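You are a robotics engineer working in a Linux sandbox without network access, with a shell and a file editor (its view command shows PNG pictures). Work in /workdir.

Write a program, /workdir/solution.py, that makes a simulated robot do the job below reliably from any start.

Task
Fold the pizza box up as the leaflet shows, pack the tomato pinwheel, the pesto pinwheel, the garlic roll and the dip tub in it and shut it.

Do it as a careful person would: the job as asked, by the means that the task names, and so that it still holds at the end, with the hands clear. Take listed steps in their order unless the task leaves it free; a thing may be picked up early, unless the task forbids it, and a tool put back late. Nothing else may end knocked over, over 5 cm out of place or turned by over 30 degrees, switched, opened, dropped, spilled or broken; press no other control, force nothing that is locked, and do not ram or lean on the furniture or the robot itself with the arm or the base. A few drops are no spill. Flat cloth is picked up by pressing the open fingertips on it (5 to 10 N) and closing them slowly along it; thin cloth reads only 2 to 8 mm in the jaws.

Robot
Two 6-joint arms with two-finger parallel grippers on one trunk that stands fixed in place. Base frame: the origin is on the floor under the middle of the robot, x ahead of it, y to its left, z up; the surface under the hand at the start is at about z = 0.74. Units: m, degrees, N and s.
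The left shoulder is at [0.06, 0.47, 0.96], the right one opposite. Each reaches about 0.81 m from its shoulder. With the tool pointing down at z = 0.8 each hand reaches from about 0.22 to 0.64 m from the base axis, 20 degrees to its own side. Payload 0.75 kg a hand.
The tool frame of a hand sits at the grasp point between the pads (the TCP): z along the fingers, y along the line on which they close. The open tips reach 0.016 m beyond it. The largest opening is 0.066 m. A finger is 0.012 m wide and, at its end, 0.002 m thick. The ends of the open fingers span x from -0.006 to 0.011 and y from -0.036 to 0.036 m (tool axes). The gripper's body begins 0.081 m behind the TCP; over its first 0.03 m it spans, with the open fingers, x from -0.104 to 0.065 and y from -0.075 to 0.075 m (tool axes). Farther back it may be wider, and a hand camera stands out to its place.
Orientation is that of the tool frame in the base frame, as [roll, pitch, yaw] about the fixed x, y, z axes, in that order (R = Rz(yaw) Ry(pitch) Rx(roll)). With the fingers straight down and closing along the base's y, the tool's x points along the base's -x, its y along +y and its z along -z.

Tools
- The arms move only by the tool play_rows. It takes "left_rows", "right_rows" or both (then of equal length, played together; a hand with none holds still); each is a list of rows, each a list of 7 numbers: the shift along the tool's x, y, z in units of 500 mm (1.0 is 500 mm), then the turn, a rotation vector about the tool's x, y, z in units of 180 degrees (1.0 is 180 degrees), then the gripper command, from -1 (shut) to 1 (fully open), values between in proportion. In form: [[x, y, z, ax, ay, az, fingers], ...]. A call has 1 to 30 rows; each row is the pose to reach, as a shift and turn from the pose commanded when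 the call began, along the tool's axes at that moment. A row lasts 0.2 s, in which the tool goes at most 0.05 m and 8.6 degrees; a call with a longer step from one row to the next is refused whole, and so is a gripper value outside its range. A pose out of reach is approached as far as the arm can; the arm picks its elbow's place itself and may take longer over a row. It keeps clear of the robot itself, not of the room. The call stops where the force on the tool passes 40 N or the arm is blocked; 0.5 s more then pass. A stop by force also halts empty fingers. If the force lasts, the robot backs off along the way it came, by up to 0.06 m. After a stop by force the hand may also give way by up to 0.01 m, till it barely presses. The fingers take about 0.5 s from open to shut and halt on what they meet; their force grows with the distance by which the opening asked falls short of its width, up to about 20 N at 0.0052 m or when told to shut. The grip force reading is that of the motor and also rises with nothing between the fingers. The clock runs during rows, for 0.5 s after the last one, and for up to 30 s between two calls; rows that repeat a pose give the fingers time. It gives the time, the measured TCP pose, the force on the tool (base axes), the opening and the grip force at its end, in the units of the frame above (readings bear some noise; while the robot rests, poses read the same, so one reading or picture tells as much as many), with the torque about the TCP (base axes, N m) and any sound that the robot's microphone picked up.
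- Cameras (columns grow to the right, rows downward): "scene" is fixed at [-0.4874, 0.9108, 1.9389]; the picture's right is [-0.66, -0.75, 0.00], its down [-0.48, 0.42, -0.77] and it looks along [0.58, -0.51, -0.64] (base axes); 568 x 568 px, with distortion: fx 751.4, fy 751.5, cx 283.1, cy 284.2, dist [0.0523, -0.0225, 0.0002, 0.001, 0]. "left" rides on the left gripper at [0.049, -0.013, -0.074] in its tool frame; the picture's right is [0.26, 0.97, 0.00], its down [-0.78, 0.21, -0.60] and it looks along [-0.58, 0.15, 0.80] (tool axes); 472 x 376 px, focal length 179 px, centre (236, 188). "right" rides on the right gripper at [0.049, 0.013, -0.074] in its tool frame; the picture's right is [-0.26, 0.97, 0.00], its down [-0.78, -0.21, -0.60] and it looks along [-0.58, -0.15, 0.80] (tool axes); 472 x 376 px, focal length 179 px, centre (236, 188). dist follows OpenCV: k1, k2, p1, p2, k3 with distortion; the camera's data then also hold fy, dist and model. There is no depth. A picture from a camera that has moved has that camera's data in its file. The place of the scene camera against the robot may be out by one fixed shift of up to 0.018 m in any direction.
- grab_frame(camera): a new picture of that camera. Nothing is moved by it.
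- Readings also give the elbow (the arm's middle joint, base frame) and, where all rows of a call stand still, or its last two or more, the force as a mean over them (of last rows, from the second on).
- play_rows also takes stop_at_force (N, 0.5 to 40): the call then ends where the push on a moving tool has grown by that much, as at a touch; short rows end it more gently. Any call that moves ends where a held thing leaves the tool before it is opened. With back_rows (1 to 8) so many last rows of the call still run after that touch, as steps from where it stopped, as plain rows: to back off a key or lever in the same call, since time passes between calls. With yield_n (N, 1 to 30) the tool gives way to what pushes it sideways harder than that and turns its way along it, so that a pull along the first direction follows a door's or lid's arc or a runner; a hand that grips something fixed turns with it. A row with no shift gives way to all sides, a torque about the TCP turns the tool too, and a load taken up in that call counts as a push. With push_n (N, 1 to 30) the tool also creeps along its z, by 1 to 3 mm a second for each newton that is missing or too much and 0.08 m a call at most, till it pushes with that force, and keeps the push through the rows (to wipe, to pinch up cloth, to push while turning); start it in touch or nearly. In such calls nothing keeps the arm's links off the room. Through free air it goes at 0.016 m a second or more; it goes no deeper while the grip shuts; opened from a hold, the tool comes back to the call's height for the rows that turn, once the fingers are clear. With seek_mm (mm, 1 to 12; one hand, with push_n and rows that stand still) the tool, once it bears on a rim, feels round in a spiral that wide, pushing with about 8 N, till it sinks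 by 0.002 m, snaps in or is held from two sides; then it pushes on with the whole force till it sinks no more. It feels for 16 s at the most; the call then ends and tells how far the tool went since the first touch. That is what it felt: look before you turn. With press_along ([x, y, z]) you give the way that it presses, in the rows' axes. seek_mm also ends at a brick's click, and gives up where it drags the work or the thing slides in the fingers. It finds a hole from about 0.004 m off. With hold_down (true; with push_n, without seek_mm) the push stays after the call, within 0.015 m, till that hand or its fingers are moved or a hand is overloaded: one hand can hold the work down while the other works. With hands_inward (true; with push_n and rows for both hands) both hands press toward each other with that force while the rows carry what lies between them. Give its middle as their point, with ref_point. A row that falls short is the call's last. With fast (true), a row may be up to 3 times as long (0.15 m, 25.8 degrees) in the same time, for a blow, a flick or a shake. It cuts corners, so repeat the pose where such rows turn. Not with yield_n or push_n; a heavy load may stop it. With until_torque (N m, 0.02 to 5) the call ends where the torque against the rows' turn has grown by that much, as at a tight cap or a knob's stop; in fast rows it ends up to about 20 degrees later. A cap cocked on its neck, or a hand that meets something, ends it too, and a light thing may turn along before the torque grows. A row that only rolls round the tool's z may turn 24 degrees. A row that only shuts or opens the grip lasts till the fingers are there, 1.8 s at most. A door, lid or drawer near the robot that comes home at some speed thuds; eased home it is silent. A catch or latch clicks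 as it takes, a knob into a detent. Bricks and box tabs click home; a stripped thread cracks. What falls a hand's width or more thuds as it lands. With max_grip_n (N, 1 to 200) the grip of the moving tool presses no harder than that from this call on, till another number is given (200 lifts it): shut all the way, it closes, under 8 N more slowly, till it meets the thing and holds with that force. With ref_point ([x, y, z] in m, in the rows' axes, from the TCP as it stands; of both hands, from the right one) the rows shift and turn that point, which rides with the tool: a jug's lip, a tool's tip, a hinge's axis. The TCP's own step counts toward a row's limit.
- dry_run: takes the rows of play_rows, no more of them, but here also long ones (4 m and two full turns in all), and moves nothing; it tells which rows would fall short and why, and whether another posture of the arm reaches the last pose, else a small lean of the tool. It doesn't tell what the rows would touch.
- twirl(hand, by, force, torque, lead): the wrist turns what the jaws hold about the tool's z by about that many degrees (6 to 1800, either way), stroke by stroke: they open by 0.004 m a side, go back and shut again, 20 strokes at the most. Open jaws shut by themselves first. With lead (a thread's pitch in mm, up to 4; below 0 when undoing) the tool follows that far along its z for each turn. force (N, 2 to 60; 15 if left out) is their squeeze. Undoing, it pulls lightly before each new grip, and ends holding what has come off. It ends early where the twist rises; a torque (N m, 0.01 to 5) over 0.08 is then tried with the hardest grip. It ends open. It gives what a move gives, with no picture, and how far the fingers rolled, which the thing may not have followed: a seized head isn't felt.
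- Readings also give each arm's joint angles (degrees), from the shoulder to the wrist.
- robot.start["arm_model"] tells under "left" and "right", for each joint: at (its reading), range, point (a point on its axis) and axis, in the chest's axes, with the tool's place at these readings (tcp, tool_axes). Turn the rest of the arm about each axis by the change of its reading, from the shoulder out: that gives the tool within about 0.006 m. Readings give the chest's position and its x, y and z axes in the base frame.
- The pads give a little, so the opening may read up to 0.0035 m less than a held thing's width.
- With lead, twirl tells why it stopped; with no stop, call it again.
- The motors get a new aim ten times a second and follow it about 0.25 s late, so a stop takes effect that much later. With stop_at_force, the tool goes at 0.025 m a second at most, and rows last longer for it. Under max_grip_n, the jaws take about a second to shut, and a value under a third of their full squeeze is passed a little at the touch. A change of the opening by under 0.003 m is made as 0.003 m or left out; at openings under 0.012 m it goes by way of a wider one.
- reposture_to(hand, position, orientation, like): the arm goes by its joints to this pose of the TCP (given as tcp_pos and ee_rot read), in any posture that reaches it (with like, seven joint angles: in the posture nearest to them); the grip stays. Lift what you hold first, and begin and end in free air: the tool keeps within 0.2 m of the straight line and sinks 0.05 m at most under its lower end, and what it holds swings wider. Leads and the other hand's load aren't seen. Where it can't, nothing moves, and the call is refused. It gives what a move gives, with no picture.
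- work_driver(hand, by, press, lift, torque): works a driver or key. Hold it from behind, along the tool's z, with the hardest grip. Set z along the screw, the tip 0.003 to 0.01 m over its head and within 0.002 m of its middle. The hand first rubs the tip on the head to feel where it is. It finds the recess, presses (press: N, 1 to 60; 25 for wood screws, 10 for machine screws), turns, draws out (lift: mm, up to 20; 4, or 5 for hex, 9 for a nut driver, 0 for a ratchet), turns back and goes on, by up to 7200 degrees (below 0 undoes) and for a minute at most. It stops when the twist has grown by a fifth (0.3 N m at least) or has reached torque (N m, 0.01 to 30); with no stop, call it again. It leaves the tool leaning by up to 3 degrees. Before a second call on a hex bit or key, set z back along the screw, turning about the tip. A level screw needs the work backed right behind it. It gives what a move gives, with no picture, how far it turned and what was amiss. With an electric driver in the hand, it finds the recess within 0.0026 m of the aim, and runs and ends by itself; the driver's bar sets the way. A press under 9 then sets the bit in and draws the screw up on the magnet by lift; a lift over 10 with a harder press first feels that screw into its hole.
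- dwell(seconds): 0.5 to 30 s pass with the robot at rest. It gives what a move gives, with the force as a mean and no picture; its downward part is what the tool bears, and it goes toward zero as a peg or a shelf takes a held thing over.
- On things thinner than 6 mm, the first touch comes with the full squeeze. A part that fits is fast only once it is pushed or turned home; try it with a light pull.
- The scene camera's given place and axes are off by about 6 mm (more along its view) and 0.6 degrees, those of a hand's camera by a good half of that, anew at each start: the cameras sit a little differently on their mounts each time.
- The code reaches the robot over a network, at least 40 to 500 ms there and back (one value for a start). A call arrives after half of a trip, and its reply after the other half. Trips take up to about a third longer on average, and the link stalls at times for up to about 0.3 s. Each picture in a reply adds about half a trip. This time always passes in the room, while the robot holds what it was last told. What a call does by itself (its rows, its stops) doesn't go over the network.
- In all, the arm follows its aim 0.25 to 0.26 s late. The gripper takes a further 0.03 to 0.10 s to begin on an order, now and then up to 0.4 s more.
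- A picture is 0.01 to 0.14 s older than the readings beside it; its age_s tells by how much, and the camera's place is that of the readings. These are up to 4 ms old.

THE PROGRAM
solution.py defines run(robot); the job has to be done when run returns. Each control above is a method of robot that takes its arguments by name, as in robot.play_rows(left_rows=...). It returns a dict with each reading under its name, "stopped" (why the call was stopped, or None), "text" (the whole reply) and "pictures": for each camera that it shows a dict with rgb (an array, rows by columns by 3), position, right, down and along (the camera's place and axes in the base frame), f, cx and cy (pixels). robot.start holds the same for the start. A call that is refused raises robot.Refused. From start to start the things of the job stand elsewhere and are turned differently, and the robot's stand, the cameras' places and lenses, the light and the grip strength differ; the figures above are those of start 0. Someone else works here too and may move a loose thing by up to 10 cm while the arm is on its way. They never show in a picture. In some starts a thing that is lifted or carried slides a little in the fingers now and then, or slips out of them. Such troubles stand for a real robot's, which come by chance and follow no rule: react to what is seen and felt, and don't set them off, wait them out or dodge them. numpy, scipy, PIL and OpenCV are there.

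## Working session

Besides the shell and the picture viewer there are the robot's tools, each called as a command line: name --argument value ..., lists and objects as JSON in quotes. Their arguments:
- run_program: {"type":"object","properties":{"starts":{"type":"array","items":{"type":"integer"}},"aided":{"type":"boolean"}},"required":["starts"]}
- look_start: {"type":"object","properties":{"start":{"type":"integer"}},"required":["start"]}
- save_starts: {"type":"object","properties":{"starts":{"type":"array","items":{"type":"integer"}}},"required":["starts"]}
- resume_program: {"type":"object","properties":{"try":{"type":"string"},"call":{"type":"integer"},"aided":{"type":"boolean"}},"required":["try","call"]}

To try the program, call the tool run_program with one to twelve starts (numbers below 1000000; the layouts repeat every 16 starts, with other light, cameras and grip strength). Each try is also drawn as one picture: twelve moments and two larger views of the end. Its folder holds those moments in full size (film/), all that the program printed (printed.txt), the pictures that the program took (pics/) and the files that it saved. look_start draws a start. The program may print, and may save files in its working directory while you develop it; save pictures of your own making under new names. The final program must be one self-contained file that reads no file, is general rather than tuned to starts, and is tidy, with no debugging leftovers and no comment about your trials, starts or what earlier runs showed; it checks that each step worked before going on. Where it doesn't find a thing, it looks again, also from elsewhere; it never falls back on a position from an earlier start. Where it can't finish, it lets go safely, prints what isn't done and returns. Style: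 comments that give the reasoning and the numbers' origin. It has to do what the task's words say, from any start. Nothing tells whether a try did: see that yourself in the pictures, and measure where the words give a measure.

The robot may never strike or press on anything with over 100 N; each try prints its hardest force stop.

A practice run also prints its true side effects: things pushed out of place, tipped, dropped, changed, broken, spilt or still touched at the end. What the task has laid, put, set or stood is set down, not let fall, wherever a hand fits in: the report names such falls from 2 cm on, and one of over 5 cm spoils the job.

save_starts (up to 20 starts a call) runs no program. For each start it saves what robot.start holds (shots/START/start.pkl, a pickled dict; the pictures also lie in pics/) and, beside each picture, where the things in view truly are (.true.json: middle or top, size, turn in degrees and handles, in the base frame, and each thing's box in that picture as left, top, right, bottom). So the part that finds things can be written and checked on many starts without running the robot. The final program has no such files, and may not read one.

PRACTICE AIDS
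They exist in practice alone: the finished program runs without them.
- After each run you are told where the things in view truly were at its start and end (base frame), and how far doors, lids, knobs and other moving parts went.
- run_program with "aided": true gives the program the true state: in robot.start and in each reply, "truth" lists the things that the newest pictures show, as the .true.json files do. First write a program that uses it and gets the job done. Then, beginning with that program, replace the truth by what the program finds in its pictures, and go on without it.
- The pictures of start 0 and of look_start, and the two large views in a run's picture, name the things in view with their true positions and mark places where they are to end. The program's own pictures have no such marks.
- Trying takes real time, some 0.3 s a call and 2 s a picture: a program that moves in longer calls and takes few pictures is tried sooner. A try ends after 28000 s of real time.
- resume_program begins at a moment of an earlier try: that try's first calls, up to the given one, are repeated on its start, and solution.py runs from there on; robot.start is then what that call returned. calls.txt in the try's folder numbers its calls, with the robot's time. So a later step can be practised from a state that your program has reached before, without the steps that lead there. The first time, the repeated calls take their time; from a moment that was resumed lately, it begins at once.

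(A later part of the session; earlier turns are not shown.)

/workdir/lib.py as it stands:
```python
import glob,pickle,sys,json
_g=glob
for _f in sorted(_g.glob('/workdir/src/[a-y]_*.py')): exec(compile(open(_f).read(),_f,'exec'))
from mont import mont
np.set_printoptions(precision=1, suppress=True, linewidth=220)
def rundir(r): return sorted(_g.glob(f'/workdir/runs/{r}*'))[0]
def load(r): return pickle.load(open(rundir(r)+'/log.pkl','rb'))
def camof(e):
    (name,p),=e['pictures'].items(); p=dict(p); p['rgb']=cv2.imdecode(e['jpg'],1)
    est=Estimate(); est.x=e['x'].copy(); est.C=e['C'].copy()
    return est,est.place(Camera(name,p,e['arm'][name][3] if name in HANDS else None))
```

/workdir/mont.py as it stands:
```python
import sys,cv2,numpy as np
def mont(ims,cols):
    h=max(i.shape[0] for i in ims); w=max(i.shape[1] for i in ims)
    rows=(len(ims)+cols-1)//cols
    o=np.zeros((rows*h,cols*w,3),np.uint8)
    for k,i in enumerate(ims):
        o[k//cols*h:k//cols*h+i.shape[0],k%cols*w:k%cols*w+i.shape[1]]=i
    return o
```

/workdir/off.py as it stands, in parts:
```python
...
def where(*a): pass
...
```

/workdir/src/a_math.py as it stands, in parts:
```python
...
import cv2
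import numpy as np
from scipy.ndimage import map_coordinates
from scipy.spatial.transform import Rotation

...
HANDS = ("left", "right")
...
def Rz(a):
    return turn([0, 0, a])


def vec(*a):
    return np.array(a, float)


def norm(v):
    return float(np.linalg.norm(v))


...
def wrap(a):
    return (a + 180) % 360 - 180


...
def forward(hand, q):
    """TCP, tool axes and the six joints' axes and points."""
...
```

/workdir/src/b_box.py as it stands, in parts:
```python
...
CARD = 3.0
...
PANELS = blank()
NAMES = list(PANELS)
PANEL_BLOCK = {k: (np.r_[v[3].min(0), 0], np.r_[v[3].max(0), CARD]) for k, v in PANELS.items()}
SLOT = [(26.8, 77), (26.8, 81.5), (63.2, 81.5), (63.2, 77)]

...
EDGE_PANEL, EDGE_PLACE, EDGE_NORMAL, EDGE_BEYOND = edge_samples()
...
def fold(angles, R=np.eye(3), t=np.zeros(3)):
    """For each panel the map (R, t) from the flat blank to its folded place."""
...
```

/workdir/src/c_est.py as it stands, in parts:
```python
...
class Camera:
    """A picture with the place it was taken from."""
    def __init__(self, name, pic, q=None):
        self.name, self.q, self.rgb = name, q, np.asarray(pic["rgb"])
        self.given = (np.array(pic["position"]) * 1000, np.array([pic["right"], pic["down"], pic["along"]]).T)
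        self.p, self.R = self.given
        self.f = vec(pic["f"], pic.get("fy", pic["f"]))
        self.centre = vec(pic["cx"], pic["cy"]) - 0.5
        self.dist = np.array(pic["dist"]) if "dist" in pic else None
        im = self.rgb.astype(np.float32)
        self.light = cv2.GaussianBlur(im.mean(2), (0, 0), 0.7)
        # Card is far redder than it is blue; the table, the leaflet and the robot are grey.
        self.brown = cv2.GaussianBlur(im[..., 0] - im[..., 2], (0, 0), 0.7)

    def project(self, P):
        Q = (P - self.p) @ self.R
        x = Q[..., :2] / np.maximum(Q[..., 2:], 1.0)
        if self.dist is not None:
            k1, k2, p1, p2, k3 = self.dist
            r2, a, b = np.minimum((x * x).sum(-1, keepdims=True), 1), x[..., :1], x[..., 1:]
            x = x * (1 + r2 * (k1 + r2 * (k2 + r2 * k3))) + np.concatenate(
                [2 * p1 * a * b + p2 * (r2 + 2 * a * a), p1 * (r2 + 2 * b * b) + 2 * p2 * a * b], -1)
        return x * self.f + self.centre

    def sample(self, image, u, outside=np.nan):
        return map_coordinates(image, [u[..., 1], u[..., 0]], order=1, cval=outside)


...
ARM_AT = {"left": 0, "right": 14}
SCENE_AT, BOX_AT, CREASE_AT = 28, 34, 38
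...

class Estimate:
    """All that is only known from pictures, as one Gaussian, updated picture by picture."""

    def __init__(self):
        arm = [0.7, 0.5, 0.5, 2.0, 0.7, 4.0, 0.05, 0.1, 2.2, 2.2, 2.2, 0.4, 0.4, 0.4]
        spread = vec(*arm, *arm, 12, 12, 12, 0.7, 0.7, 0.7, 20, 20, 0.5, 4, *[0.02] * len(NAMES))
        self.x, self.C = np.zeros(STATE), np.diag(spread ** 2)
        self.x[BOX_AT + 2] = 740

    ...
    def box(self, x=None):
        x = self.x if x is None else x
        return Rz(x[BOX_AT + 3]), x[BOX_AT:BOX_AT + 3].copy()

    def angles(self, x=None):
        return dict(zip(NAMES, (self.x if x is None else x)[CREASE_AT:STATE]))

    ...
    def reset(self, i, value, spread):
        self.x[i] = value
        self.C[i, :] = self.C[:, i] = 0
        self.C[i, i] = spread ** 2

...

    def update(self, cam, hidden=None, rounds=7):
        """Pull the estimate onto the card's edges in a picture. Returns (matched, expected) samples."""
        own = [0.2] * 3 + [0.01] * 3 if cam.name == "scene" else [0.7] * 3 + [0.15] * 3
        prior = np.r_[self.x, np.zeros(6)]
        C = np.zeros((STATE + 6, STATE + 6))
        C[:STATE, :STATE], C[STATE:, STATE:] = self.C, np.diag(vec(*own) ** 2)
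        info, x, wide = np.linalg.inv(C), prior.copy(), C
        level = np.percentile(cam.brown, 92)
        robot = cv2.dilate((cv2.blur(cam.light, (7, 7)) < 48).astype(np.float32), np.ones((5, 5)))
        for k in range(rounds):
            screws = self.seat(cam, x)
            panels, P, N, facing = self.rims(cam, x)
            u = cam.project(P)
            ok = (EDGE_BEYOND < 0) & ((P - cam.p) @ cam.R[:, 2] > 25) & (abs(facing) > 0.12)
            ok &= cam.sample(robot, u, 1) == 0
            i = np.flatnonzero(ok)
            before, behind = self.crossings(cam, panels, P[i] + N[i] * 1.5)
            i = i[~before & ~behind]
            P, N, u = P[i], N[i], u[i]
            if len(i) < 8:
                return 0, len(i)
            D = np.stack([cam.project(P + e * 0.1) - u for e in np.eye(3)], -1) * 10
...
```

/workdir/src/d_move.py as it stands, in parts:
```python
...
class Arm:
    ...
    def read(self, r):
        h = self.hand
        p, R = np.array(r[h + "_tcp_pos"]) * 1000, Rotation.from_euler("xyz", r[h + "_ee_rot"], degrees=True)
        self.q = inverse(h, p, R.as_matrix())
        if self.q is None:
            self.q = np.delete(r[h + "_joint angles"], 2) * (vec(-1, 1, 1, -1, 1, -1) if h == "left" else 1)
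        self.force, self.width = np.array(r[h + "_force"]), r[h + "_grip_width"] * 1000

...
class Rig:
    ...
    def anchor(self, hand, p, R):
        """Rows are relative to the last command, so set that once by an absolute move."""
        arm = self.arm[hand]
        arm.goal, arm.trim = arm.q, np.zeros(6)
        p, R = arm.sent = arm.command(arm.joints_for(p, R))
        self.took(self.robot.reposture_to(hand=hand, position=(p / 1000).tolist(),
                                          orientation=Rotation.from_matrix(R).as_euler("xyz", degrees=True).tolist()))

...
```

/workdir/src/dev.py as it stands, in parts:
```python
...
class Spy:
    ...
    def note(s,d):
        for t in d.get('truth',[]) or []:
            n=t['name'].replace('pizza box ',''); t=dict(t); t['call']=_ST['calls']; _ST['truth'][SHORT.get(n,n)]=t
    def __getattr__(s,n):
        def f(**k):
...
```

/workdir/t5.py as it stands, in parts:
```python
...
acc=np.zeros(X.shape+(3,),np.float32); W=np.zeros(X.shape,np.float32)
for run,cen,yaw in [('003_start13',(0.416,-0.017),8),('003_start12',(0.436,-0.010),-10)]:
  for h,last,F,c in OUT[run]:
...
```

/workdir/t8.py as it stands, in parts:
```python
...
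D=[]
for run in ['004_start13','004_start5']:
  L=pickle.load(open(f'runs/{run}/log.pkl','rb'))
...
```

```bash
cd /workdir; cat > t2.py <<'E'
from lib import *
tiles=[]
for s in range(16):
    S=pickle.load(open(f'shots/{s}/start.pkl','rb'))
    T={t['name']:t for f in sorted(glob.glob(f'shots/{s}/pics/*.true.json')) for t in (lambda d:d if isinstance(d,list) else d.get('things'))(json.load(open(f)))}
    b=T['pizza box']; bd=T.get('serving board')
    print(s,b['centre'],round(wrap(b['yaw']+180)),b['foot_top_z'],bd and (bd['centre'],bd['yaw'],bd['foot_top_z']),S['chest position'],np.round(S['pictures']['scene']['position'],2),S['pictures']['scene']['rgb'].shape)
    cam=Camera('scene',S['pictures']['scene'])
    xs=np.arange(760,200,-2.); ys=np.arange(480,-480,-2.)
    P=np.stack([*np.meshgrid(xs,ys,indexing='ij'),np.full((len(xs),len(ys)),740.)],-1)
    u=cam.project(P).astype(np.float32); im=cv2.remap(cam.rgb,u[...,0],u[...,1],cv2.INTER_LINEAR)
    im=np.ascontiguousarray(im[...,::-1]); r=int((760-270)/2); im[r,::4]=(0,255,0)
    cv2.putText(im,str(s),(5,20),0,.7,(0,255,255),2); tiles.append(im)
cv2.imwrite('v/a.png',np.vstack([np.hstack(tiles[i:i+4]) for i in range(0,16,4)]))
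E
python3 t2.py
```

```text
0 [0.477, -0.007, 0.741] 22 [0.74, 0.743] ([0.445, 0.297, 0.746], -90.0, [0.74, 0.752]) [-0.0001, -0.0, 0.9601] [-0.5  0.9  1.9] (568, 568, 3)
1 [0.445, -0.038, 0.741] -10 [0.74, 0.743] ([0.442, 0.314, 0.746], -70.0, [0.74, 0.752]) [0.0, 0.0001, 0.9599] [0.4 0.8 1.4] (568, 568, 3)
2 [0.409, -0.041, 0.741] 9 [0.74, 0.743] None [0.0001, -0.0, 0.9601] [-0.1  0.4  1.5] (568, 568, 3)
3 [0.412, -0.002, 0.741] -29 [0.74, 0.743] ([0.476, 0.281, 0.746], -92.0, [0.74, 0.752]) [0.0, 0.0, 0.9601] [-0.1  1.8  2.1] (568, 568, 3)
4 [0.476, -0.06, 0.741] 18 [0.74, 0.743] ([0.505, 0.31, 0.746], -76.0, [0.74, 0.752]) [-0.0001, 0.0, 0.9601] [ 0.1 -0.6  1.5] (568, 568, 3)
5 [0.449, -0.02, 0.741] 10 [0.74, 0.743] ([0.453, 0.295, 0.746], -87.0, [0.74, 0.752]) [-0.0, -0.0001, 0.96] [-0.5  1.3  2.3] (568, 568, 3)
6 [0.475, -0.066, 0.741] 16 [0.74, 0.743] ([0.508, 0.266, 0.746], -93.0, [0.74, 0.752]) [0.0, -0.0, 0.9601] [ 0.3 -0.6  1.6] (568, 568, 3)
7 [0.43, -0.008, 0.741] -39 [0.74, 0.743] None [0.0001, 0.0, 0.96] [-0.3 -0.5  2.3] (568, 568, 3)
8 [0.45, -0.045, 0.741] -30 [0.74, 0.743] None [-0.0001, 0.0001, 0.9601] [-0.1  1.2  1.9] (568, 568, 3)
9 [0.394, -0.04, 0.741] -14 [0.74, 0.743] None [0.0, 0.0001, 0.9599] [-0.1  0.9  2.1] (568, 568, 3)
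10 [0.412, -0.052, 0.741] 18 [0.74, 0.743] ([0.49, 0.33, 0.746], -113.0, [0.74, 0.752]) [0.0, -0.0001, 0.9601] [-1.   1.1  2.1] (568, 568, 3)
11 [0.499, -0.012, 0.741] -13 [0.74, 0.743] ([0.484, 0.296, 0.746], -103.0, [0.74, 0.752]) [-0.0, -0.0001, 0.9599] [-0.2  1.   2. ] (568, 568, 3)
12 [0.436, -0.01, 0.741] -10 [0.74, 0.743] ([0.415, 0.284, 0.746], -89.0, [0.74, 0.752]) [0.0001, -0.0001, 0.9599] [ 0.2 -0.6  1.6] (568, 568, 3)
13 [0.416, -0.017, 0.741] 8 [0.74, 0.743] ([0.437, 0.293, 0.746], -83.0, [0.74, 0.752]) [-0.0001, 0.0, 0.9599] [0.1 0.5 1.5] (568, 568, 3)
14 [0.425, -0.042, 0.741] 21 [0.74, 0.743] ([0.467, 0.262, 0.746], -90.0, [0.74, 0.752]) [-0.0001, -0.0, 0.9599] [-0.1 -0.5  1.9] (568, 568, 3)
15 [0.462, -0.059, 0.741] -8 [0.74, 0.743] ([0.49, 0.29, 0.746], -104.0, [0.74, 0.752]) [-0.0, 0.0, 0.96] [ 0.2 -0.5  1.6] (568, 568, 3)
```

View /workdir/v/a.png

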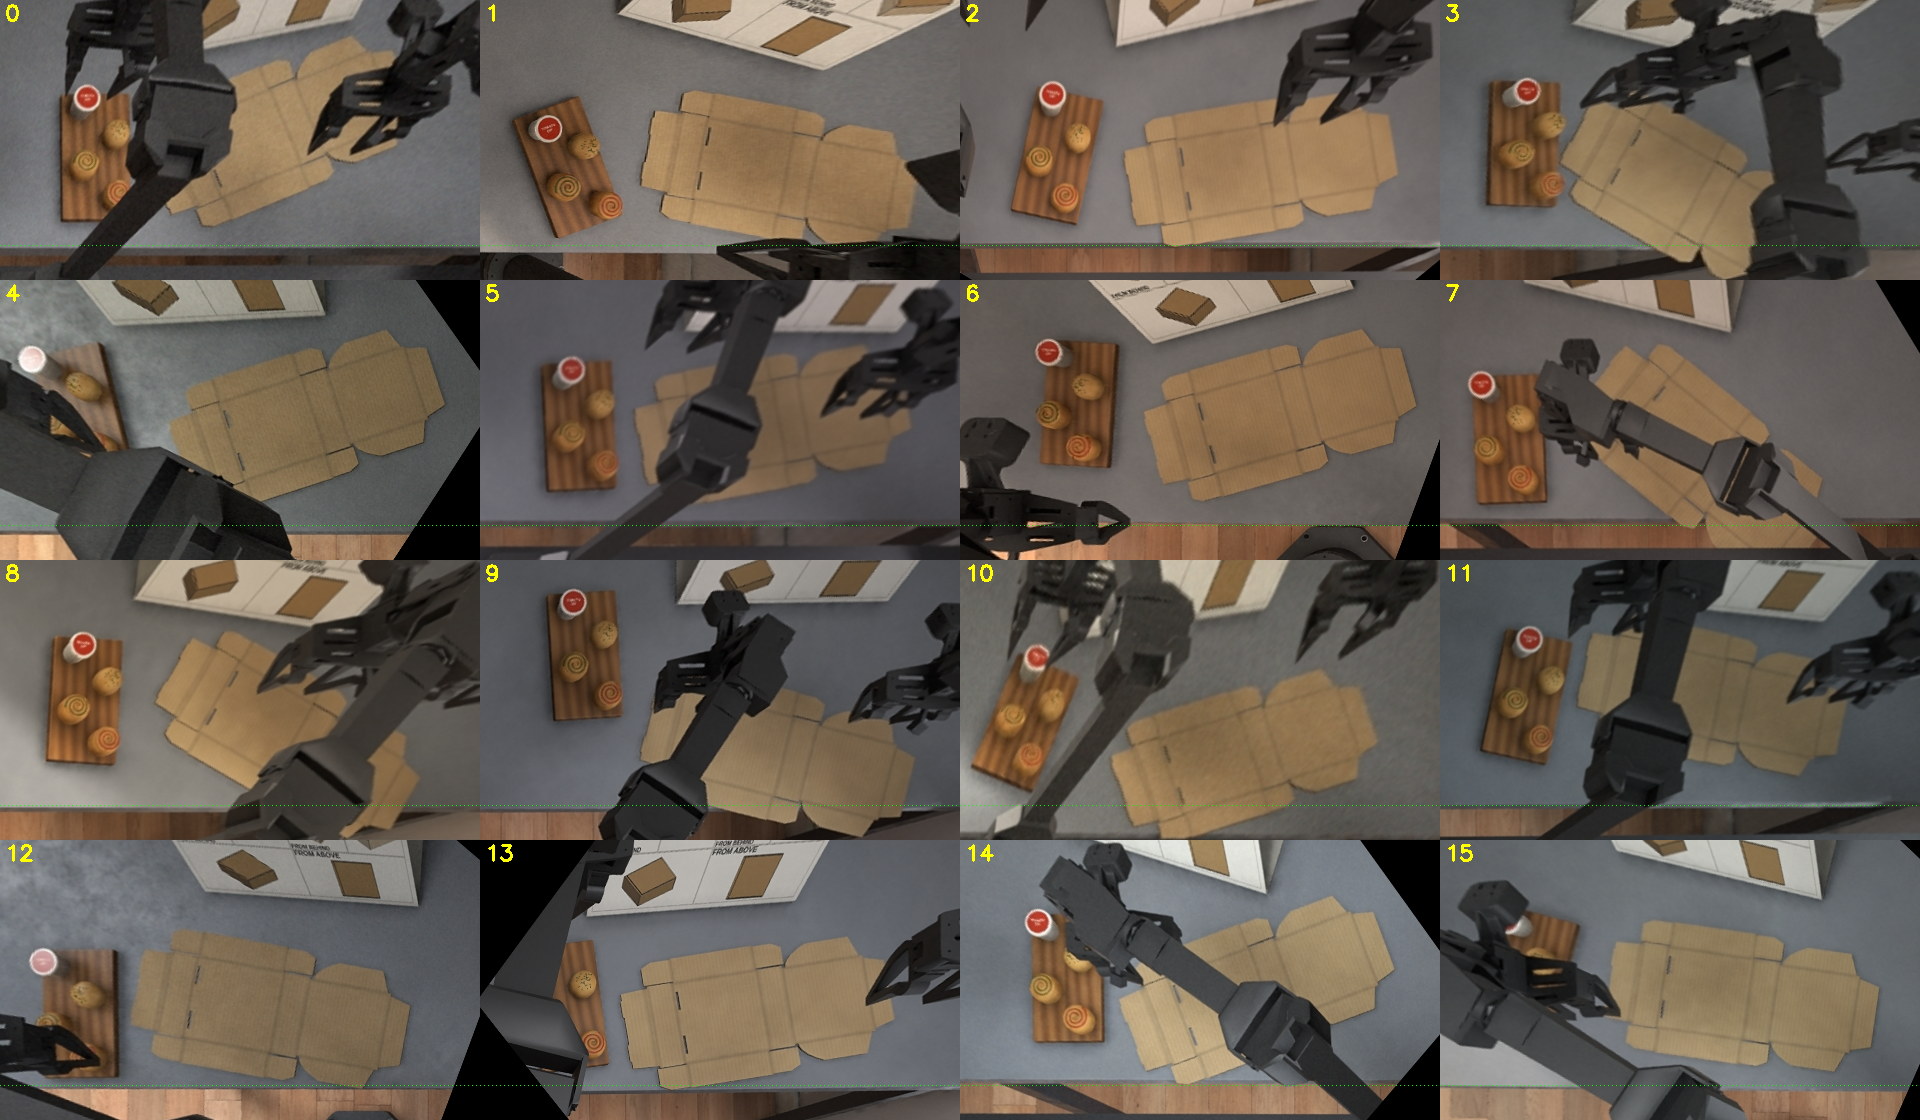

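```bash
cd /workdir; ls -l --time-style=full-iso runs/03[5-9]*/film.png runs/04*/film.png runs/03[5-9]*/solution.py runs/04*/solution.py | awk '{print $7,$9}'; python3 - <<'E'
from lib import *
L=load('039')
ims=[cv2.imdecode(e['jpg'],1)[...,::-1] for e in L if 'jpg' in e and e['call']<=302 and 'left' in e['pictures']]
ims=[ims[i] for i in (0,1,3,5,7,8)]
for s in (0,4,10):
    ims.append(pickle.load(open(f'shots/{s}/start.pkl','rb'))['pictures']['left']['rgb'][...,::-1])
cv2.imwrite('v/a.png',np.vstack([np.hstack(ims[i:i+3]) for i in (0,3,6)]))
E
```

```text
00:00:00.000000000 runs/035_start13/film.png
17:06:08.392279980 runs/035_start13/solution.py
00:00:00.000000000 runs/036_start13/film.png
17:13:10.375464506 runs/036_start13/solution.py
00:00:00.000000000 runs/037_start13/film.png
17:21:13.299561999 runs/037_start13/solution.py
00:00:00.000000000 runs/038_start13/film.png
17:25:04.682717807 runs/038_start13/solution.py
00:00:00.000000000 runs/039_start13/film.png
17:33:15.187556804 runs/039_start13/solution.py
00:00:00.000000000 runs/040_start13/film.png
17:36:24.261214503 runs/040_start13/solution.py
00:00:00.000000000 runs/041_start13/film.png
17:40:32.379320370 runs/041_start13/solution.py
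```

View /workdir/v/a.png

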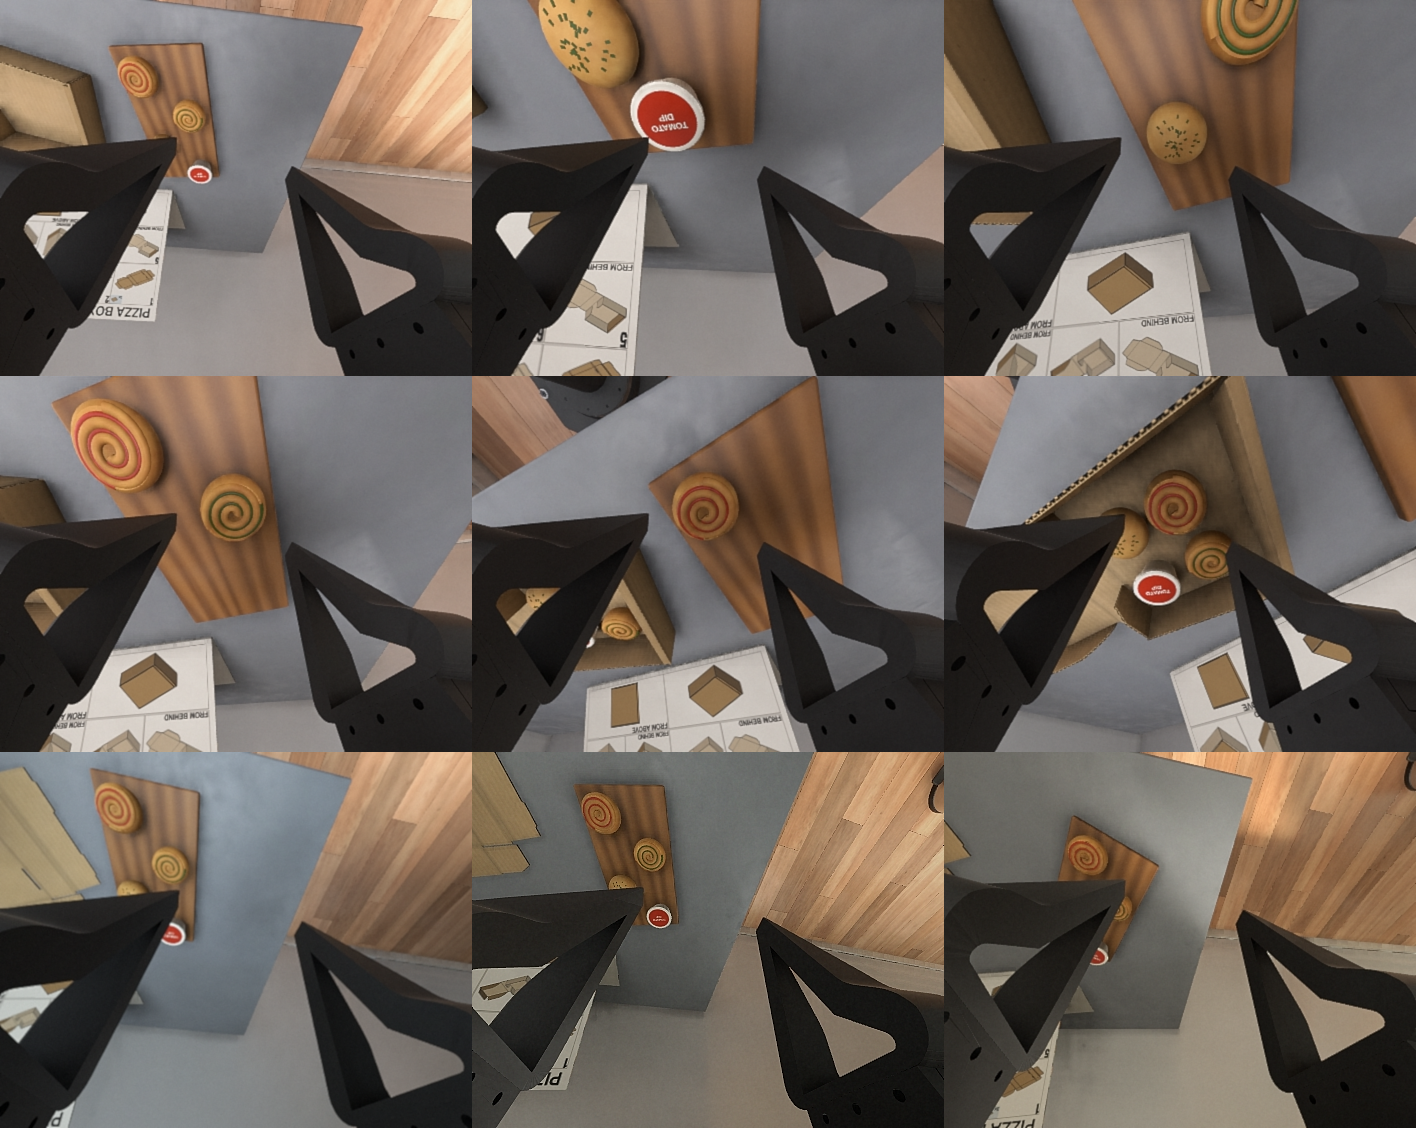

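```bash
cd /workdir; cat > t2.py <<'E'
from lib import *
rows=[]
for s in (0,4,10):
    S=pickle.load(open(f'shots/{s}/start.pkl','rb')); row=[]
    for h in HANDS:
        a=Arm(h,S,Estimate()); cam=Camera(h,S['pictures'][h],a.q); p,R=forward(h,a.q)[:2]
        if s==0: print(h,R.T@(cam.p-p),(R.T@cam.R).T.round(3).tolist(),cam.f,cam.centre,a.width)
        for sg in (-1,1):
            P=np.array([(x,sg*y,16) for x in(-2.5,7.5) for y in (33,35)]); u=cam.project(P@R.T+p); c=u.mean(0).round().astype(int)
            k=6; im=cv2.resize(cam.rgb[c[1]-25:c[1]+25,c[0]-25:c[0]+25,::-1],None,fx=k,fy=k,interpolation=cv2.INTER_CUBIC)
            im=(255*(im/255.)**0.6).astype(np.uint8)
            for v in u: cv2.circle(im,tuple(((v-c+25.5)*k).astype(int)),2,(0,0,255),-1)
            row.append(im)
    rows.append(np.hstack(row))
cv2.imwrite('v/a.png',np.vstack(rows))
E
python3 t2.py
```

```text
left [ 50.  -13.3 -74.4] [[0.257, 0.966, 0.002], [-0.775, 0.207, -0.598], [-0.578, 0.153, 0.802]] [178.6 178.6] [235.5 187.5] 66.0
right [ 48.4  12.1 -73.1] [[-0.255, 0.967, 0.0], [-0.775, -0.204, -0.599], [-0.579, -0.153, 0.801]] [178.6 178.6] [235.5 187.5] 66.0
```

View /workdir/v/a.png

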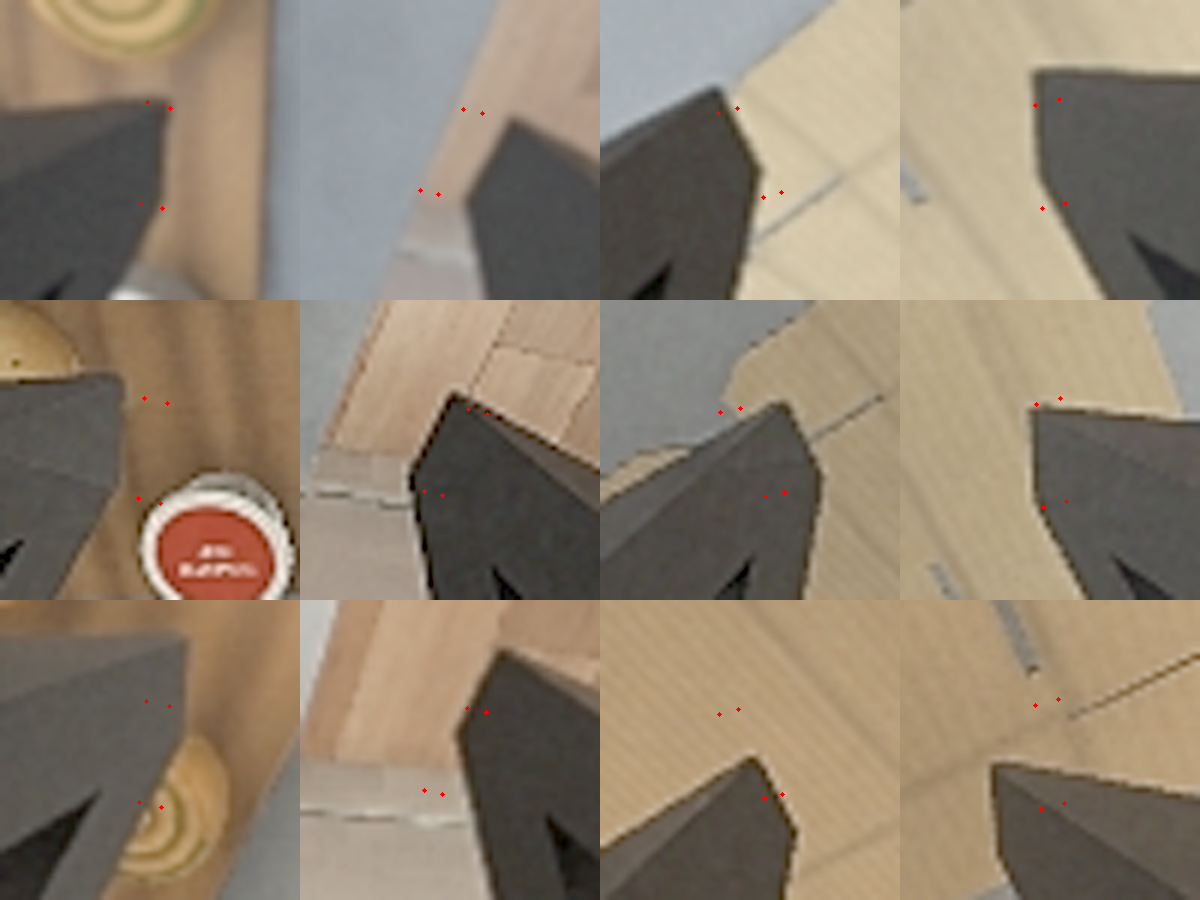

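```bash
cd /workdir; cat > t2.py <<'E'
from lib import *
from scipy.optimize import minimize
cams=[]
for s in range(16):
    S=pickle.load(open(f'shots/{s}/start.pkl','rb'))
    for h in HANDS:
        a=Arm(h,S,Estimate()); cam=Camera(h,S['pictures'][h],a.q); cam.tool=forward(h,a.q)[:2]; cam.log=np.log(cam.light+10); cams.append(cam)
def edges(g):
    out=[]
    for s in (1,-1):
        for a,d,inside_ in ((vec(g[4],33,16),vec(g[5]-g[4],0,0),0),(vec(g[5],33+g[6],16),vec(g[0],g[1],-1)*20,0),(vec(g[4],33,16),vec(g[2],g[3],-1)*20,0)):
            for k in (0.15,0.3,0.5,0.7,0.85): out.append([(a+d*k)*[1,s,1],(a+d*(k+.02))*[1,s,1],vec(2.5,36*s,4)])
    return np.array(out)
def score(cam,E,shifts):
    p,R=cam.tool
    u=cam.project((E[None]-shifts[:,None,None])@R.T+p)
    n=(u[:,:,1]-u[:,:,0])[...,::-1]*[1,-1]; n/=np.linalg.norm(n,axis=-1,keepdims=True)
    n*=np.sign(((u[:,:,0]-u[:,:,2])*n).sum(-1,keepdims=True))
    return (cam.sample(cam.log,u[:,:,0]+n*1.0)-cam.sample(cam.log,u[:,:,0]-n*1.0)).mean(1)
def fit(cam,E,s0=np.zeros(3),steps=(1,.25)):
    for st in steps:
        r=8 if st==1 else 4
        G=s0+st*np.array(list(product(range(-r,r+1),repeat=3))); sc=score(cam,E,G); s0=G[sc.argmax()]
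    return s0,sc.max()
g=vec(.2,.4,-.2,.07,-2.5,7.5,2)
for it in range(3):
    F=[fit(c,edges(g)) for c in cams]; Sh=np.array([f[0] for f in F])
    print(g.round(2).tolist(),np.mean([f[1] for f in F]).round(3),np.min([f[1] for f in F]).round(2),Sh[::2].mean(0),Sh[1::2].mean(0),Sh.std(0))
    r=minimize(lambda v:-sum(score(c,edges(np.r_[v[:4],g[4],v[4:]]),s[None])[0] for c,s in zip(cams,Sh)),g[[0,1,2,3,5,6]],method='Powell',options=dict(maxiter=3)); g[[0,1,2,3,5,6]]=r.x
print(Sh[[4,5,10,11,24,25,26,27]])
for r in ('003_start2','004_start5','003_start12','005_start13'):
    try:
        x=[e['x'] for e in load(r) if 'x' in e][-1]; print(r,x[8:14],x[22:28])
    except Exception as e: print(r,e)
E
python3 t2.py
```

```text
[0.2, 0.4, -0.2, 0.07, -2.5, 7.5, 2.0] 0.654 0.45 [-1.2 -0.3  0.4] [-0.   0.5 -1.9] [2.7 2.2 3.3]
[0.22, 0.42, -0.29, 0.08, -2.5, 7.33, 2.11] 0.707 0.5 [-1.4 -0.3  0.8] [-0.1  0.5 -1.6] [2.7 2.2 3.3]
[0.21, 0.42, -0.3, 0.08, -2.5, 7.34, 2.11] 0.709 0.51 [-1.4 -0.3  0.8] [-0.2  0.5 -1.6] [2.7 2.2 3.3]
[[-3.2  5.   4. ]
 [-0.2  0.8 -0.2]
 [-1.8  0.8 -3.2]
 [-1.8  0.   0.2]
 [-3.2 -1.5 -0.5]
 [-1.  -0.2  1. ]
 [ 1.   0.2 -0.8]
 [-1.  -0.2  2.2]]
003_start2 list index out of range
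004_start5 list index out of range
003_start12 list index out of range
005_start13 [ 0.7  1.  -1.7 -0.3  0.5  0. ] [ 0.2 -0.1  2.   0.  -0.   0. ]
```

```bash
cd /workdir; cat > t2.py <<'E'
from lib import *
def truths(s): return {t['name']:t for f in sorted(glob.glob(f'shots/{s}/pics/*.true.json')) for t in (lambda d:d if isinstance(d,list) else d.get('things'))(json.load(open(f)))}
g=np.stack(np.meshgrid(np.arange(-65,66,5.),np.arange(-280,160,5.)),-1).reshape(-1,2)
np.set_printoptions(precision=2)
for s in range(16):
    S=pickle.load(open(f'shots/{s}/start.pkl','rb')); T=truths(s); b=T['pizza box']; B=Rz(b['yaw']+180); c=np.array(b['centre'])*1000
    out=[]
    for n in ('scene','left','right'):
        cam=Camera(n,S['pictures'][n]); im=cv2.GaussianBlur(cam.rgb.astype(np.float32),(0,0),1)
        def col(P):
            u=cam.project(P); v=np.stack([cam.sample(im[...,k],u) for k in range(3)],-1); v=v[np.isfinite(v[:,0])]; return v[v.mean(1)>70]
        f=lambda v:(np.log(v[:,0]/v[:,2]),np.log(v[:,0]/v[:,1]),v.mean(1))
        card=col(np.c_[g,g[:,0]*0]@B.T+c); tab=col(np.array([(x,y,740) for x in range(290,620,10) for y in (*range(-480,-400,10),*range(420,480,10),*range(150,190,10))],float))
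        o=' '
        for v in (card,tab): o+=('%5.2f %5.2f %3d|'%tuple(np.median(f(v),1)) if len(v)>20 else ' '*15+'|')
        if 'serving board' in T and n!='right':
            bd=T['serving board']; v=col(np.array([(x,y,6) for x in range(-55,56,5) for y in range(-110,111,5)],float)@Rz(bd['yaw']).T+np.array(bd['centre'])*1000)
            o+='%5.2f %5.2f'%tuple(np.median(f(v),1)[:2]) if len(v)>20 else ''
        out.append(o.ljust(45))
    print('%2d'%s,*out)
E
python3 t2.py
```

```text
 0   0.50  0.18 133|-0.03 -0.01 107| 0.88  0.39    0.37  0.11 139|-0.15 -0.08 134| 0.60  0.26    0.39  0.11 154|-0.12 -0.07 132|            
 1   0.61  0.24 115| 0.07  0.04 105| 0.88  0.40    0.56  0.21  82| 0.02  0.02  82| 0.95  0.34    0.60  0.24 117| 0.06  0.04 103|            
 2   0.58  0.23 131| 0.06  0.05 107|               0.43  0.14 127|-0.07 -0.03 103|               0.51  0.18 136|-0.01 -0.00 117|            
 3   0.51  0.18 111|-0.02 -0.01  99| 0.82  0.31    0.55  0.19 137| 0.03  0.01 123| 0.88  0.38    0.51  0.18 114|-0.01 -0.01  87|            
 4   0.52  0.17 101|-0.01 -0.03  84| 0.39  0.19    0.54  0.18 112| 0.00 -0.02 101| 0.85  0.35    0.54  0.18 108| 0.00 -0.02  86|            
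 5   0.50  0.22  92|-0.05  0.01  89| 0.87  0.39    0.48  0.19  89|-0.08 -0.02  94| 0.82  0.34    0.47  0.19  97|-0.07 -0.01  89|            
 6   0.64  0.26 110| 0.11  0.06  92| 0.95  0.37    0.60  0.23 123| 0.09  0.05 103| 0.90  0.41    0.64  0.25 114| 0.11  0.06  94|            
 7   0.53  0.22 104| 0.08  0.06  93|               0.58  0.22 142| 0.08  0.05 121|               0.56  0.23 124| 0.04  0.05  99|            
 8   0.64  0.24 107| 0.10  0.04 115|               0.59  0.21 107| 0.05  0.01 136|               0.63  0.22 103| 0.08  0.02  85|            
 9   0.46  0.18 105|-0.07 -0.02  89|               0.52  0.22 136| 0.00  0.04 110|               0.47  0.19 120|-0.06 -0.01  97|            
10   0.60  0.22 108| 0.07  0.02  95| 0.95  0.36                  | 0.07  0.01 101| 0.97  0.40    0.67  0.25 110| 0.14  0.05  89|            
11   0.43  0.13  90|-0.12 -0.08  83| 0.78  0.27    0.46  0.16  96|-0.09 -0.05  92| 0.73  0.30    0.43  0.15  85|-0.12 -0.06  73|            
12   0.45  0.17 104|-0.08 -0.03 111| 0.66  0.30    0.47  0.17 106|-0.06 -0.04 127| 0.66  0.31    0.46  0.17 121|-0.07 -0.03 101|            
13   0.45  0.16 125|-0.08 -0.03 106| 0.69  0.33    0.47  0.18 120|-0.04 -0.00  97| 0.65  0.32    0.47  0.18 138|-0.05 -0.00 119|            
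14   0.40  0.13 131|-0.10 -0.05 119| 0.82  0.34    0.45  0.16 147|-0.05 -0.02 113| 0.82  0.37    0.47  0.16 118|-0.06 -0.02 101|            
15   0.44  0.14 119|-0.08 -0.05 102| 0.78  0.34    0.53  0.19 140| 0.08  0.04 145| 0.89  0.40    0.55  0.19 127| 0.03  0.02 110|            
```

```bash
cd /workdir; grep -H -i "heard" runs/0*/log.txt | cut -c1-150; sed -n '/checkpoint fore/,/checkpoint floats/p' runs/035_start13/log.txt | cut -c1-200; python3 - <<'E'
from lib import *
for e in load('035'):
    k=[k for k in e if not k.startswith(('left','right','chest')) and k not in('time','stopped','fn','call','pictures','x','arm','truth','C','jpg')]
    if k and e['call']>165 and e['call']<200: print(e['call'],{a:str(e[a])[:60] for a in k})
E
```

```text
runs/027_start13/log.txt:[172]    !! play_rows None ['heard: click, click']
runs/035_start13/log.txt:[187]    !! play_rows None ['heard: click, click']
[147] == checkpoint fore call 147 t 316.5
[152] [(125, 188), (79, 91), (0, 49)]
[152]    est [ 410.3 -121.6   15. ] err [ 3.3  0.4 -0. ] far=90/89 far front ear=82/80 far back ear=91/85 near=74/77 near front ear=82/82 near back ear=93/93
[153] rocked back=2 far=85 far front ear=80 far back ear=85 near=77 near front ear=82 near back ear=93 box [ 408. -123.  762.] 15.0 tilt 6
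[154] under back=2 far=85 far front ear=80 far back ear=85 near=77 near front ear=82 near back ear=93 box [ 407. -123.  762.] 15.0 tilt 6
[156] down front=7 top=4 inner=3 far=90 far front ear=80 far back ear=85 near=77 near front ear=82 near back ear=93 box [ 408. -122.  741.] 15.0 tilt 0
[156] == checkpoint lift call 156 t 332.5
[157] raised left tip [ 43.  138.5  69.5] off [1.  0.  0.1] F [-0.1  0.5 -7.1] w 66.1 rows 12
[157] front=26 top=10 inner=8 box [ 408. -122.  741.] 15.0 tilt 0
[158] raised left tip [ 43.3 100.4 103.4] off [ 1.3 -0.6  0.5] F [-3.8 10.5 -0.4] w 66.1 rows 11
[158] front=57 top=8 inner=7 box [ 408. -122.  741.] 15.0 tilt 0
[159] raised left tip [ 42.6  54.3 112.4] off [ 0.6  0.2 -0.2] F [-5.1 11.6  1.2] w 66.1 rows 10
[159] front=88 top=7 inner=6 box [ 408. -122.  741.] 15.0 tilt 0
[163] [(122, 150), (49, 55), (0, 25)]
[163]    est [ 410.4 -121.5   15. ] err [1.4 0.5 0. ] front=41/41 far=90/89 far front ear=82/86 far back ear=91/85 near=74/76 near front ear=82/82 near back ear=93/93
[163] == checkpoint raise call 163 t 346.7
[169] [(143, 161), (25, 49), (2, 21)]
[169]    est [383.4 -86.4  15.1] err [2.4 0.6 0.1] front=41/40 far=90/90 far front ear=82/86 far back ear=91/85 near=74/76 near front ear=82/82 near back ear=93/93
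[172] over left tip [42.3 68.8 47.2] off [ 0.3  0.2 -0.3] F [-4.3  7.8  5.8] w 66.1 rows 7
[172] front=91 top=60 inner=14 far=90 far front ear=90 far back ear=85 near=81 near front ear=106 near back ear=93 box [381. -87. 741.] 15.0 tilt 0
[172] == checkpoint over call 172 t 367.4
[173] pinched left tip [43.6 76.3 25.1] off [ 1.6 -4.2 10.1] F [  5.2 -11.8  -1.9] w 18.2 rows 18
[173] front=89 top=90 inner=72 back=2 far=90 far front ear=90 far back ear=85 near=89 near front ear=90 near back ear=93 box [383. -88. 744.] 16.0 tilt 2
[178] front=90 top=79 inner=100 far=90 far front ear=90 far back ear=85 near=89 near front ear=90 near back ear=93 box [382. -88. 742.] 15.0 tilt 0
[178] == checkpoint roll call 178 t 387.7
[185] [(126, 148), (57, 60), (138, 139)]
[185]    est [421.4 -28.3  -0.5] err [ 2.4 -0.3 -0.5] front=89/90 top=80/79 inner=99/100 far=87/90 far front ear=90/90 far back ear=91/85 near=89/89 near front ear=90/90 near back ear=93/93
[187]    !! play_rows None ['heard: click, click']
[187] gripped left tip [-1.7 83.1 27.8] off [-1.7  0.1 -4.2] F [ 0.5 -0.5  5.8] w 8.5 rows 12
[193] [(178, 178), (0, 21), (148, 153)]
[193]    est [439.7  54.8  -3.4] err [ 3.7 -2.2 -0.4] front=89/90 top=80/80 inner=99/100 far=87/89 far front ear=90/90 far back ear=91/85 near=89/89 near front ear=90/90 near back ear=93/93
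[194] rocked back=-0(old) lid=-1 flap=0 box [437.  58. 754.] -3.0 tilt 6
[195] under back=-0(old) lid=-1 flap=0 box [436.  58. 754.] -3.0 tilt 7
[197] up back=-0(old) lid=14 flap=2 box [436.  59. 742.] -3.0 tilt 0
[199] floats back=-0(old) lid=-1 flap=1 box [436.  58. 741.] -3.0 tilt 0
[199] == checkpoint floats call 199 t 436.1
167 {'taken': ''}
168 {'taken': ''}
169 {'taken': ''}
183 {'taken': ''}
184 {'taken': ''}
185 {'taken': ''}
187 {'heard': 'click, click'}
191 {'taken': ''}
192 {'taken': ''}
193 {'taken': ''}
```

```bash
cd /workdir; cp -r src src_old; python3 - <<'E'
s=open('src/c_est.py').read()
a=s.index("        im = self.rgb.astype(np.float32)"); b=s.index("    def project(self, P):")
s=s[:a]+'''        im = cv2.GaussianBlur(self.rgb.astype(np.float32), (0, 0), 0.7)
        self.light, self.brown = im.mean(2), im[..., 0] - im[..., 2]
        # Log ratios of the colours don't change in a shadow. The grey table gives the colour cast.
        red, green, blue = np.log(im + 4).transpose(2, 0, 1)
        grey = (abs(red - blue) < 0.2) & (self.light > 60)
        self.warm, self.red = (c - (np.median(c[grey]) if grey.any() else 0) for c in (red - blue, red - green))
        # 1 for card (warm 0.53, red 0.2), -1 for grey, 0 for wood (red 0.37) and for the black robot.
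        self.card = np.where(self.warm > 0.27, (self.red < 0.3) & (self.light > 25), -1.0 * (self.light > 62))
        self.card = self.card.astype(np.float32)

    def hide(self, spheres):
        """Leave out what lies behind an arm, whose shiny parts would pass for table."""
        depth = (spheres[:, :3] - self.p) @ self.R[:, 2]
        behind = np.zeros(self.card.shape, np.uint8)
        for u, r, d in zip(self.project(spheres[:, :3]), spheres[:, 3], depth):
            if d > 1.5 * r:
                cv2.circle(behind, np.clip(u, -9999, 9999).astype(int).tolist(), int(1.25 * r * self.f[0] / d), 1, -1)
        self.card[(behind > 0) & (self.card < 0)] = 0

'''+s[b:]
s=s.replace('''    def update(self, cam, hidden=None, rounds=7):''','''    def fit_fingers(self, cam):
        """The open fingertips in a hand's own picture tell how its camera is shifted on its mount."""
        p, R = forward(cam.name, cam.q)[:2]
        cam.p, cam.R = cam.given
        shift, light = np.zeros(3), np.log(cam.light + 10)
        for step, count in ((1, 11), (0.25, 4)):
            shifts = shift + step * np.array(list(product(range(-count, count + 1), repeat=3)))
            u, ahead, within = np.moveaxis(cam.project((FINGER_EDGES - shifts[:, None, None]) @ R.T + p), 2, 0)
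            n = (ahead - u)[..., ::-1] * [1, -1]
            n *= np.sign(((u - within) * n).sum(-1, keepdims=True)) / np.linalg.norm(n, axis=-1, keepdims=True)
            contrast = (cam.sample(light, u + n, 0) - cam.sample(light, u - n, 0)).mean(1)
            shift = shifts[contrast.argmax()]
        if contrast.max() > 0.3:
            for k in range(3):
                self.reset(ARM_AT[cam.name] + 8 + k, shift[k], 0.6)

    def search(self, cams, span, turns):
        """Try the box at every 4 mm within `span` and at these yaws; move it if it covers card far better there.

        Returns whether it moved, and the share of its rim that is now seen to lie on card."""
        panels, cell, storey = fold(self.angles()), 4.0, 12.0
        inset = np.c_[EDGE_PLACE - 2 * EDGE_NORMAL, np.full(len(EDGE_PANEL), CARD / 2)]
        P = np.array([panels[NAMES[k]][0] @ p + panels[NAMES[k]][1] for k, p in zip(EDGE_PANEL[::3], inset[::3])])
        level = np.round((P[:, 2] - 2) / storey).clip(0).astype(int)
        m, n = int(span / cell), int(np.hypot(*P[:, :2].T).max() / cell) + 2
        ticks, (_, c) = np.arange(-m - n, m + n + 1) * cell, self.box()
        maps = np.zeros((level.max() + 1, len(ticks), len(ticks)), np.float32)
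        for k, cam in product(set(level), cams):
            grid = np.stack(np.meshgrid(ticks, ticks, 2 + k * storey, indexing="ij"), -1)[:, :, 0] + c
            maps[k] += cam.sample(cam.card, cam.project(grid), 0) * ((grid - cam.p) @ cam.R[:, 2] > 25)
        windows = sliding_window_view(maps, (2 * m + 1, 2 * m + 1), (1, 2))
        yaws = self.x[BOX_AT + 3] + np.r_[0, turns]
        scores = np.array([windows[(level, *(np.round((P @ Rz(yaw).T)[:, :2] / cell).astype(int) + n).T)].mean(0)
                           for yaw in yaws])
        k, i, j = np.unravel_index(scores.argmax(), scores.shape)
        moved = scores.max() > scores[0, m - 1:m + 2, m - 1:m + 2].max() + 0.06
        if moved:
            for index, value, spread in ((0, c[0] + (i - m) * cell, 8), (1, c[1] + (j - m) * cell, 8), (3, wrap(yaws[k]), 3)):
                self.reset(BOX_AT + index, value, spread)
        return moved, scores.max()

    def choose(self, cams, options):
        """Of some sets of crease angles, the one whose outline covers most card and least table.

        The first is the expected one, and stands unless another is better by 500 square mm."""
        scores = np.zeros(len(options))
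        scores[0] = 500
        for k, option in enumerate(options):
            panels = fold({**self.angles(), **option}, *self.box())
            outlines = [RIMS[name] @ R.T + t for name, (R, t) in panels.items()]
            for cam in cams:
                covered = np.zeros(cam.card.shape, np.uint8)
                for P in outlines:
                    cv2.fillPoly(covered, [np.clip(cam.project(P) * 4, -40000, 40000).astype(np.int32)], 1, shift=2)
                at = next(iter(option))
                R, t = self.panels()[at]
                pixel = norm(R @ RIMS[at].mean(0) + t - cam.p) / cam.f[0]
                scores[k] += cam.card[covered > 0].sum() * pixel ** 2
        self.scores = scores
        return options[scores.argmax()]

    def update(self, cam, rounds=7):''')
s=s.replace('''            ok = (EDGE_BEYOND < 0) & ((P - cam.p)''','''            ok = cut & ((P - cam.p)''')
s=s.replace('''        level = np.percentile(cam.brown, 92)
''','''        level = np.percentile(cam.brown, 92)
        # A crease shows as an edge once it is well folded. It belongs to the later of its two panels.
        cut = (EDGE_BEYOND < 0) | (self.x[CREASE_AT + np.maximum(EDGE_PANEL, EDGE_BEYOND)] > CREASE_MIN)
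''')
s=s.replace('''class Estimate:''','''CREASE_MIN = 50
# Three straight edges of each open fingertip, in tool axes: a point, the next one, and one inside the finger.
FINGER_EDGES = np.array([[(a + d * k) * side, (a + d * (k + 0.02)) * side, vec(2.5, 36, 4) * side]
                         for a, d in ((vec(-2.5, 33, 16), vec(9.8, 0, 0)), (vec(7.3, 35.1, 16), vec(4.2, 8.4, -20)),
                                      (vec(-2.5, 33, 16), vec(-6, 1.6, -20)))
                         for k in (0.15, 0.3, 0.5, 0.7, 0.85) for side in (vec(1, 1, 1), vec(1, -1, 1))])


class Estimate:''')
open('src/c_est.py','w').write(s)
s=open('src/a_math.py').read()
s=s.replace("import numpy as np\n","import numpy as np\nfrom numpy.lib.stride_tricks import sliding_window_view\n")
open('src/a_math.py','w').write(s)
s=open('src/b_box.py').read()
s=s.replace('''SLOT = [''','''# The outlines in short steps, so that they can be drawn even where a corner lies behind a camera.
RIMS = {k: np.array([(*p, CARD / 2) for a, b in zip(v[3], np.roll(v[3], -1, 0))
                     for p in np.linspace(a, b, 8, endpoint=False)]) for k, v in PANELS.items()}
SLOT = [''')
open('src/b_box.py','w').write(s)
E
cat > t2.py <<'E'
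from lib import *
import time
def truths(s): return {t['name']:t for f in sorted(glob.glob(f'shots/{s}/pics/*.true.json')) for t in (lambda d:d if isinstance(d,list) else d.get('things'))(json.load(open(f)))}
for s in range(16):
    S=pickle.load(open(f'shots/{s}/start.pkl','rb')); b=truths(s)['pizza box']; t=np.r_[np.array(b['centre'][:2])*1000,wrap(b['yaw']+180)]
    o=[]
    for names in (('scene',),('scene','left','right')):
        e=Estimate(); e.x[BOX_AT:BOX_AT+2]=470,0; A={h:Arm(h,S,e) for h in HANDS}
        cams=[Camera(n,S['pictures'][n],A[n].q if n in A else None) for n in names]
        t0=time.time(); r=e.search(cams,180,np.arange(-180,180,3)); dt=time.time()-t0
        o+=[round(float(r[1]),2),e.x[BOX_AT:BOX_AT+4][[0,1,3]]-t]
    print(s,*o,round(dt,1))
E
OMP_NUM_THREADS=1 python3 t2.py
```

```text
0 0.47 [ 1. -1. -1.] 1.14 [ -7. -13.  -4.] 0.9
1 0.9 [-15.  -2.  -2.] 1.62 [ -47. -122.  172.] 0.6
2 0.86 [ 5. -7.  0.] 1.72 [ 5. -7.  0.] 0.5
3 0.65 [-6. 34. -1.] 1.55 [10. -2.  2.] 0.6
4 0.77 [-14.  -8.   0.] 1.43 [ -2. -36.   3.] 0.6
5 0.49 [17. -8. -1.] 1.49 [17. -8. -1.] 0.6
6 0.78 [  3. -26.  -1.] 1.71 [ -1. -26.  -1.] 0.5
7 0.42 [16. 16.  0.] 1.31 [-20.  12.   3.] 0.5
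8 0.55 [ -92. -107.  177.] 1.69 [-100. -103.  177.] 0.6
9 0.69 [ -64. -140.  185.] 1.89 [ -48. -128.  176.] 0.5
10 0.7 [-78.  48.   6.] 1.17 [-58.  48.   3.] 0.4
11 0.57 [ 3. 56.  4.] 1.43 [-5.  0.  1.] 0.5
12 0.87 [-6. 22.  1.] 1.8 [ -50. -126.  172.] 0.5
13 0.88 [-10.  17.   1.] 1.7 [-10.  17.   1.] 0.6
14 0.62 [13. -6.  0.] 1.51 [-19. -10.   6.] 0.6
15 0.87 [-8.  7. -1.] 1.64 [-8.  7. -1.] 0.5
```

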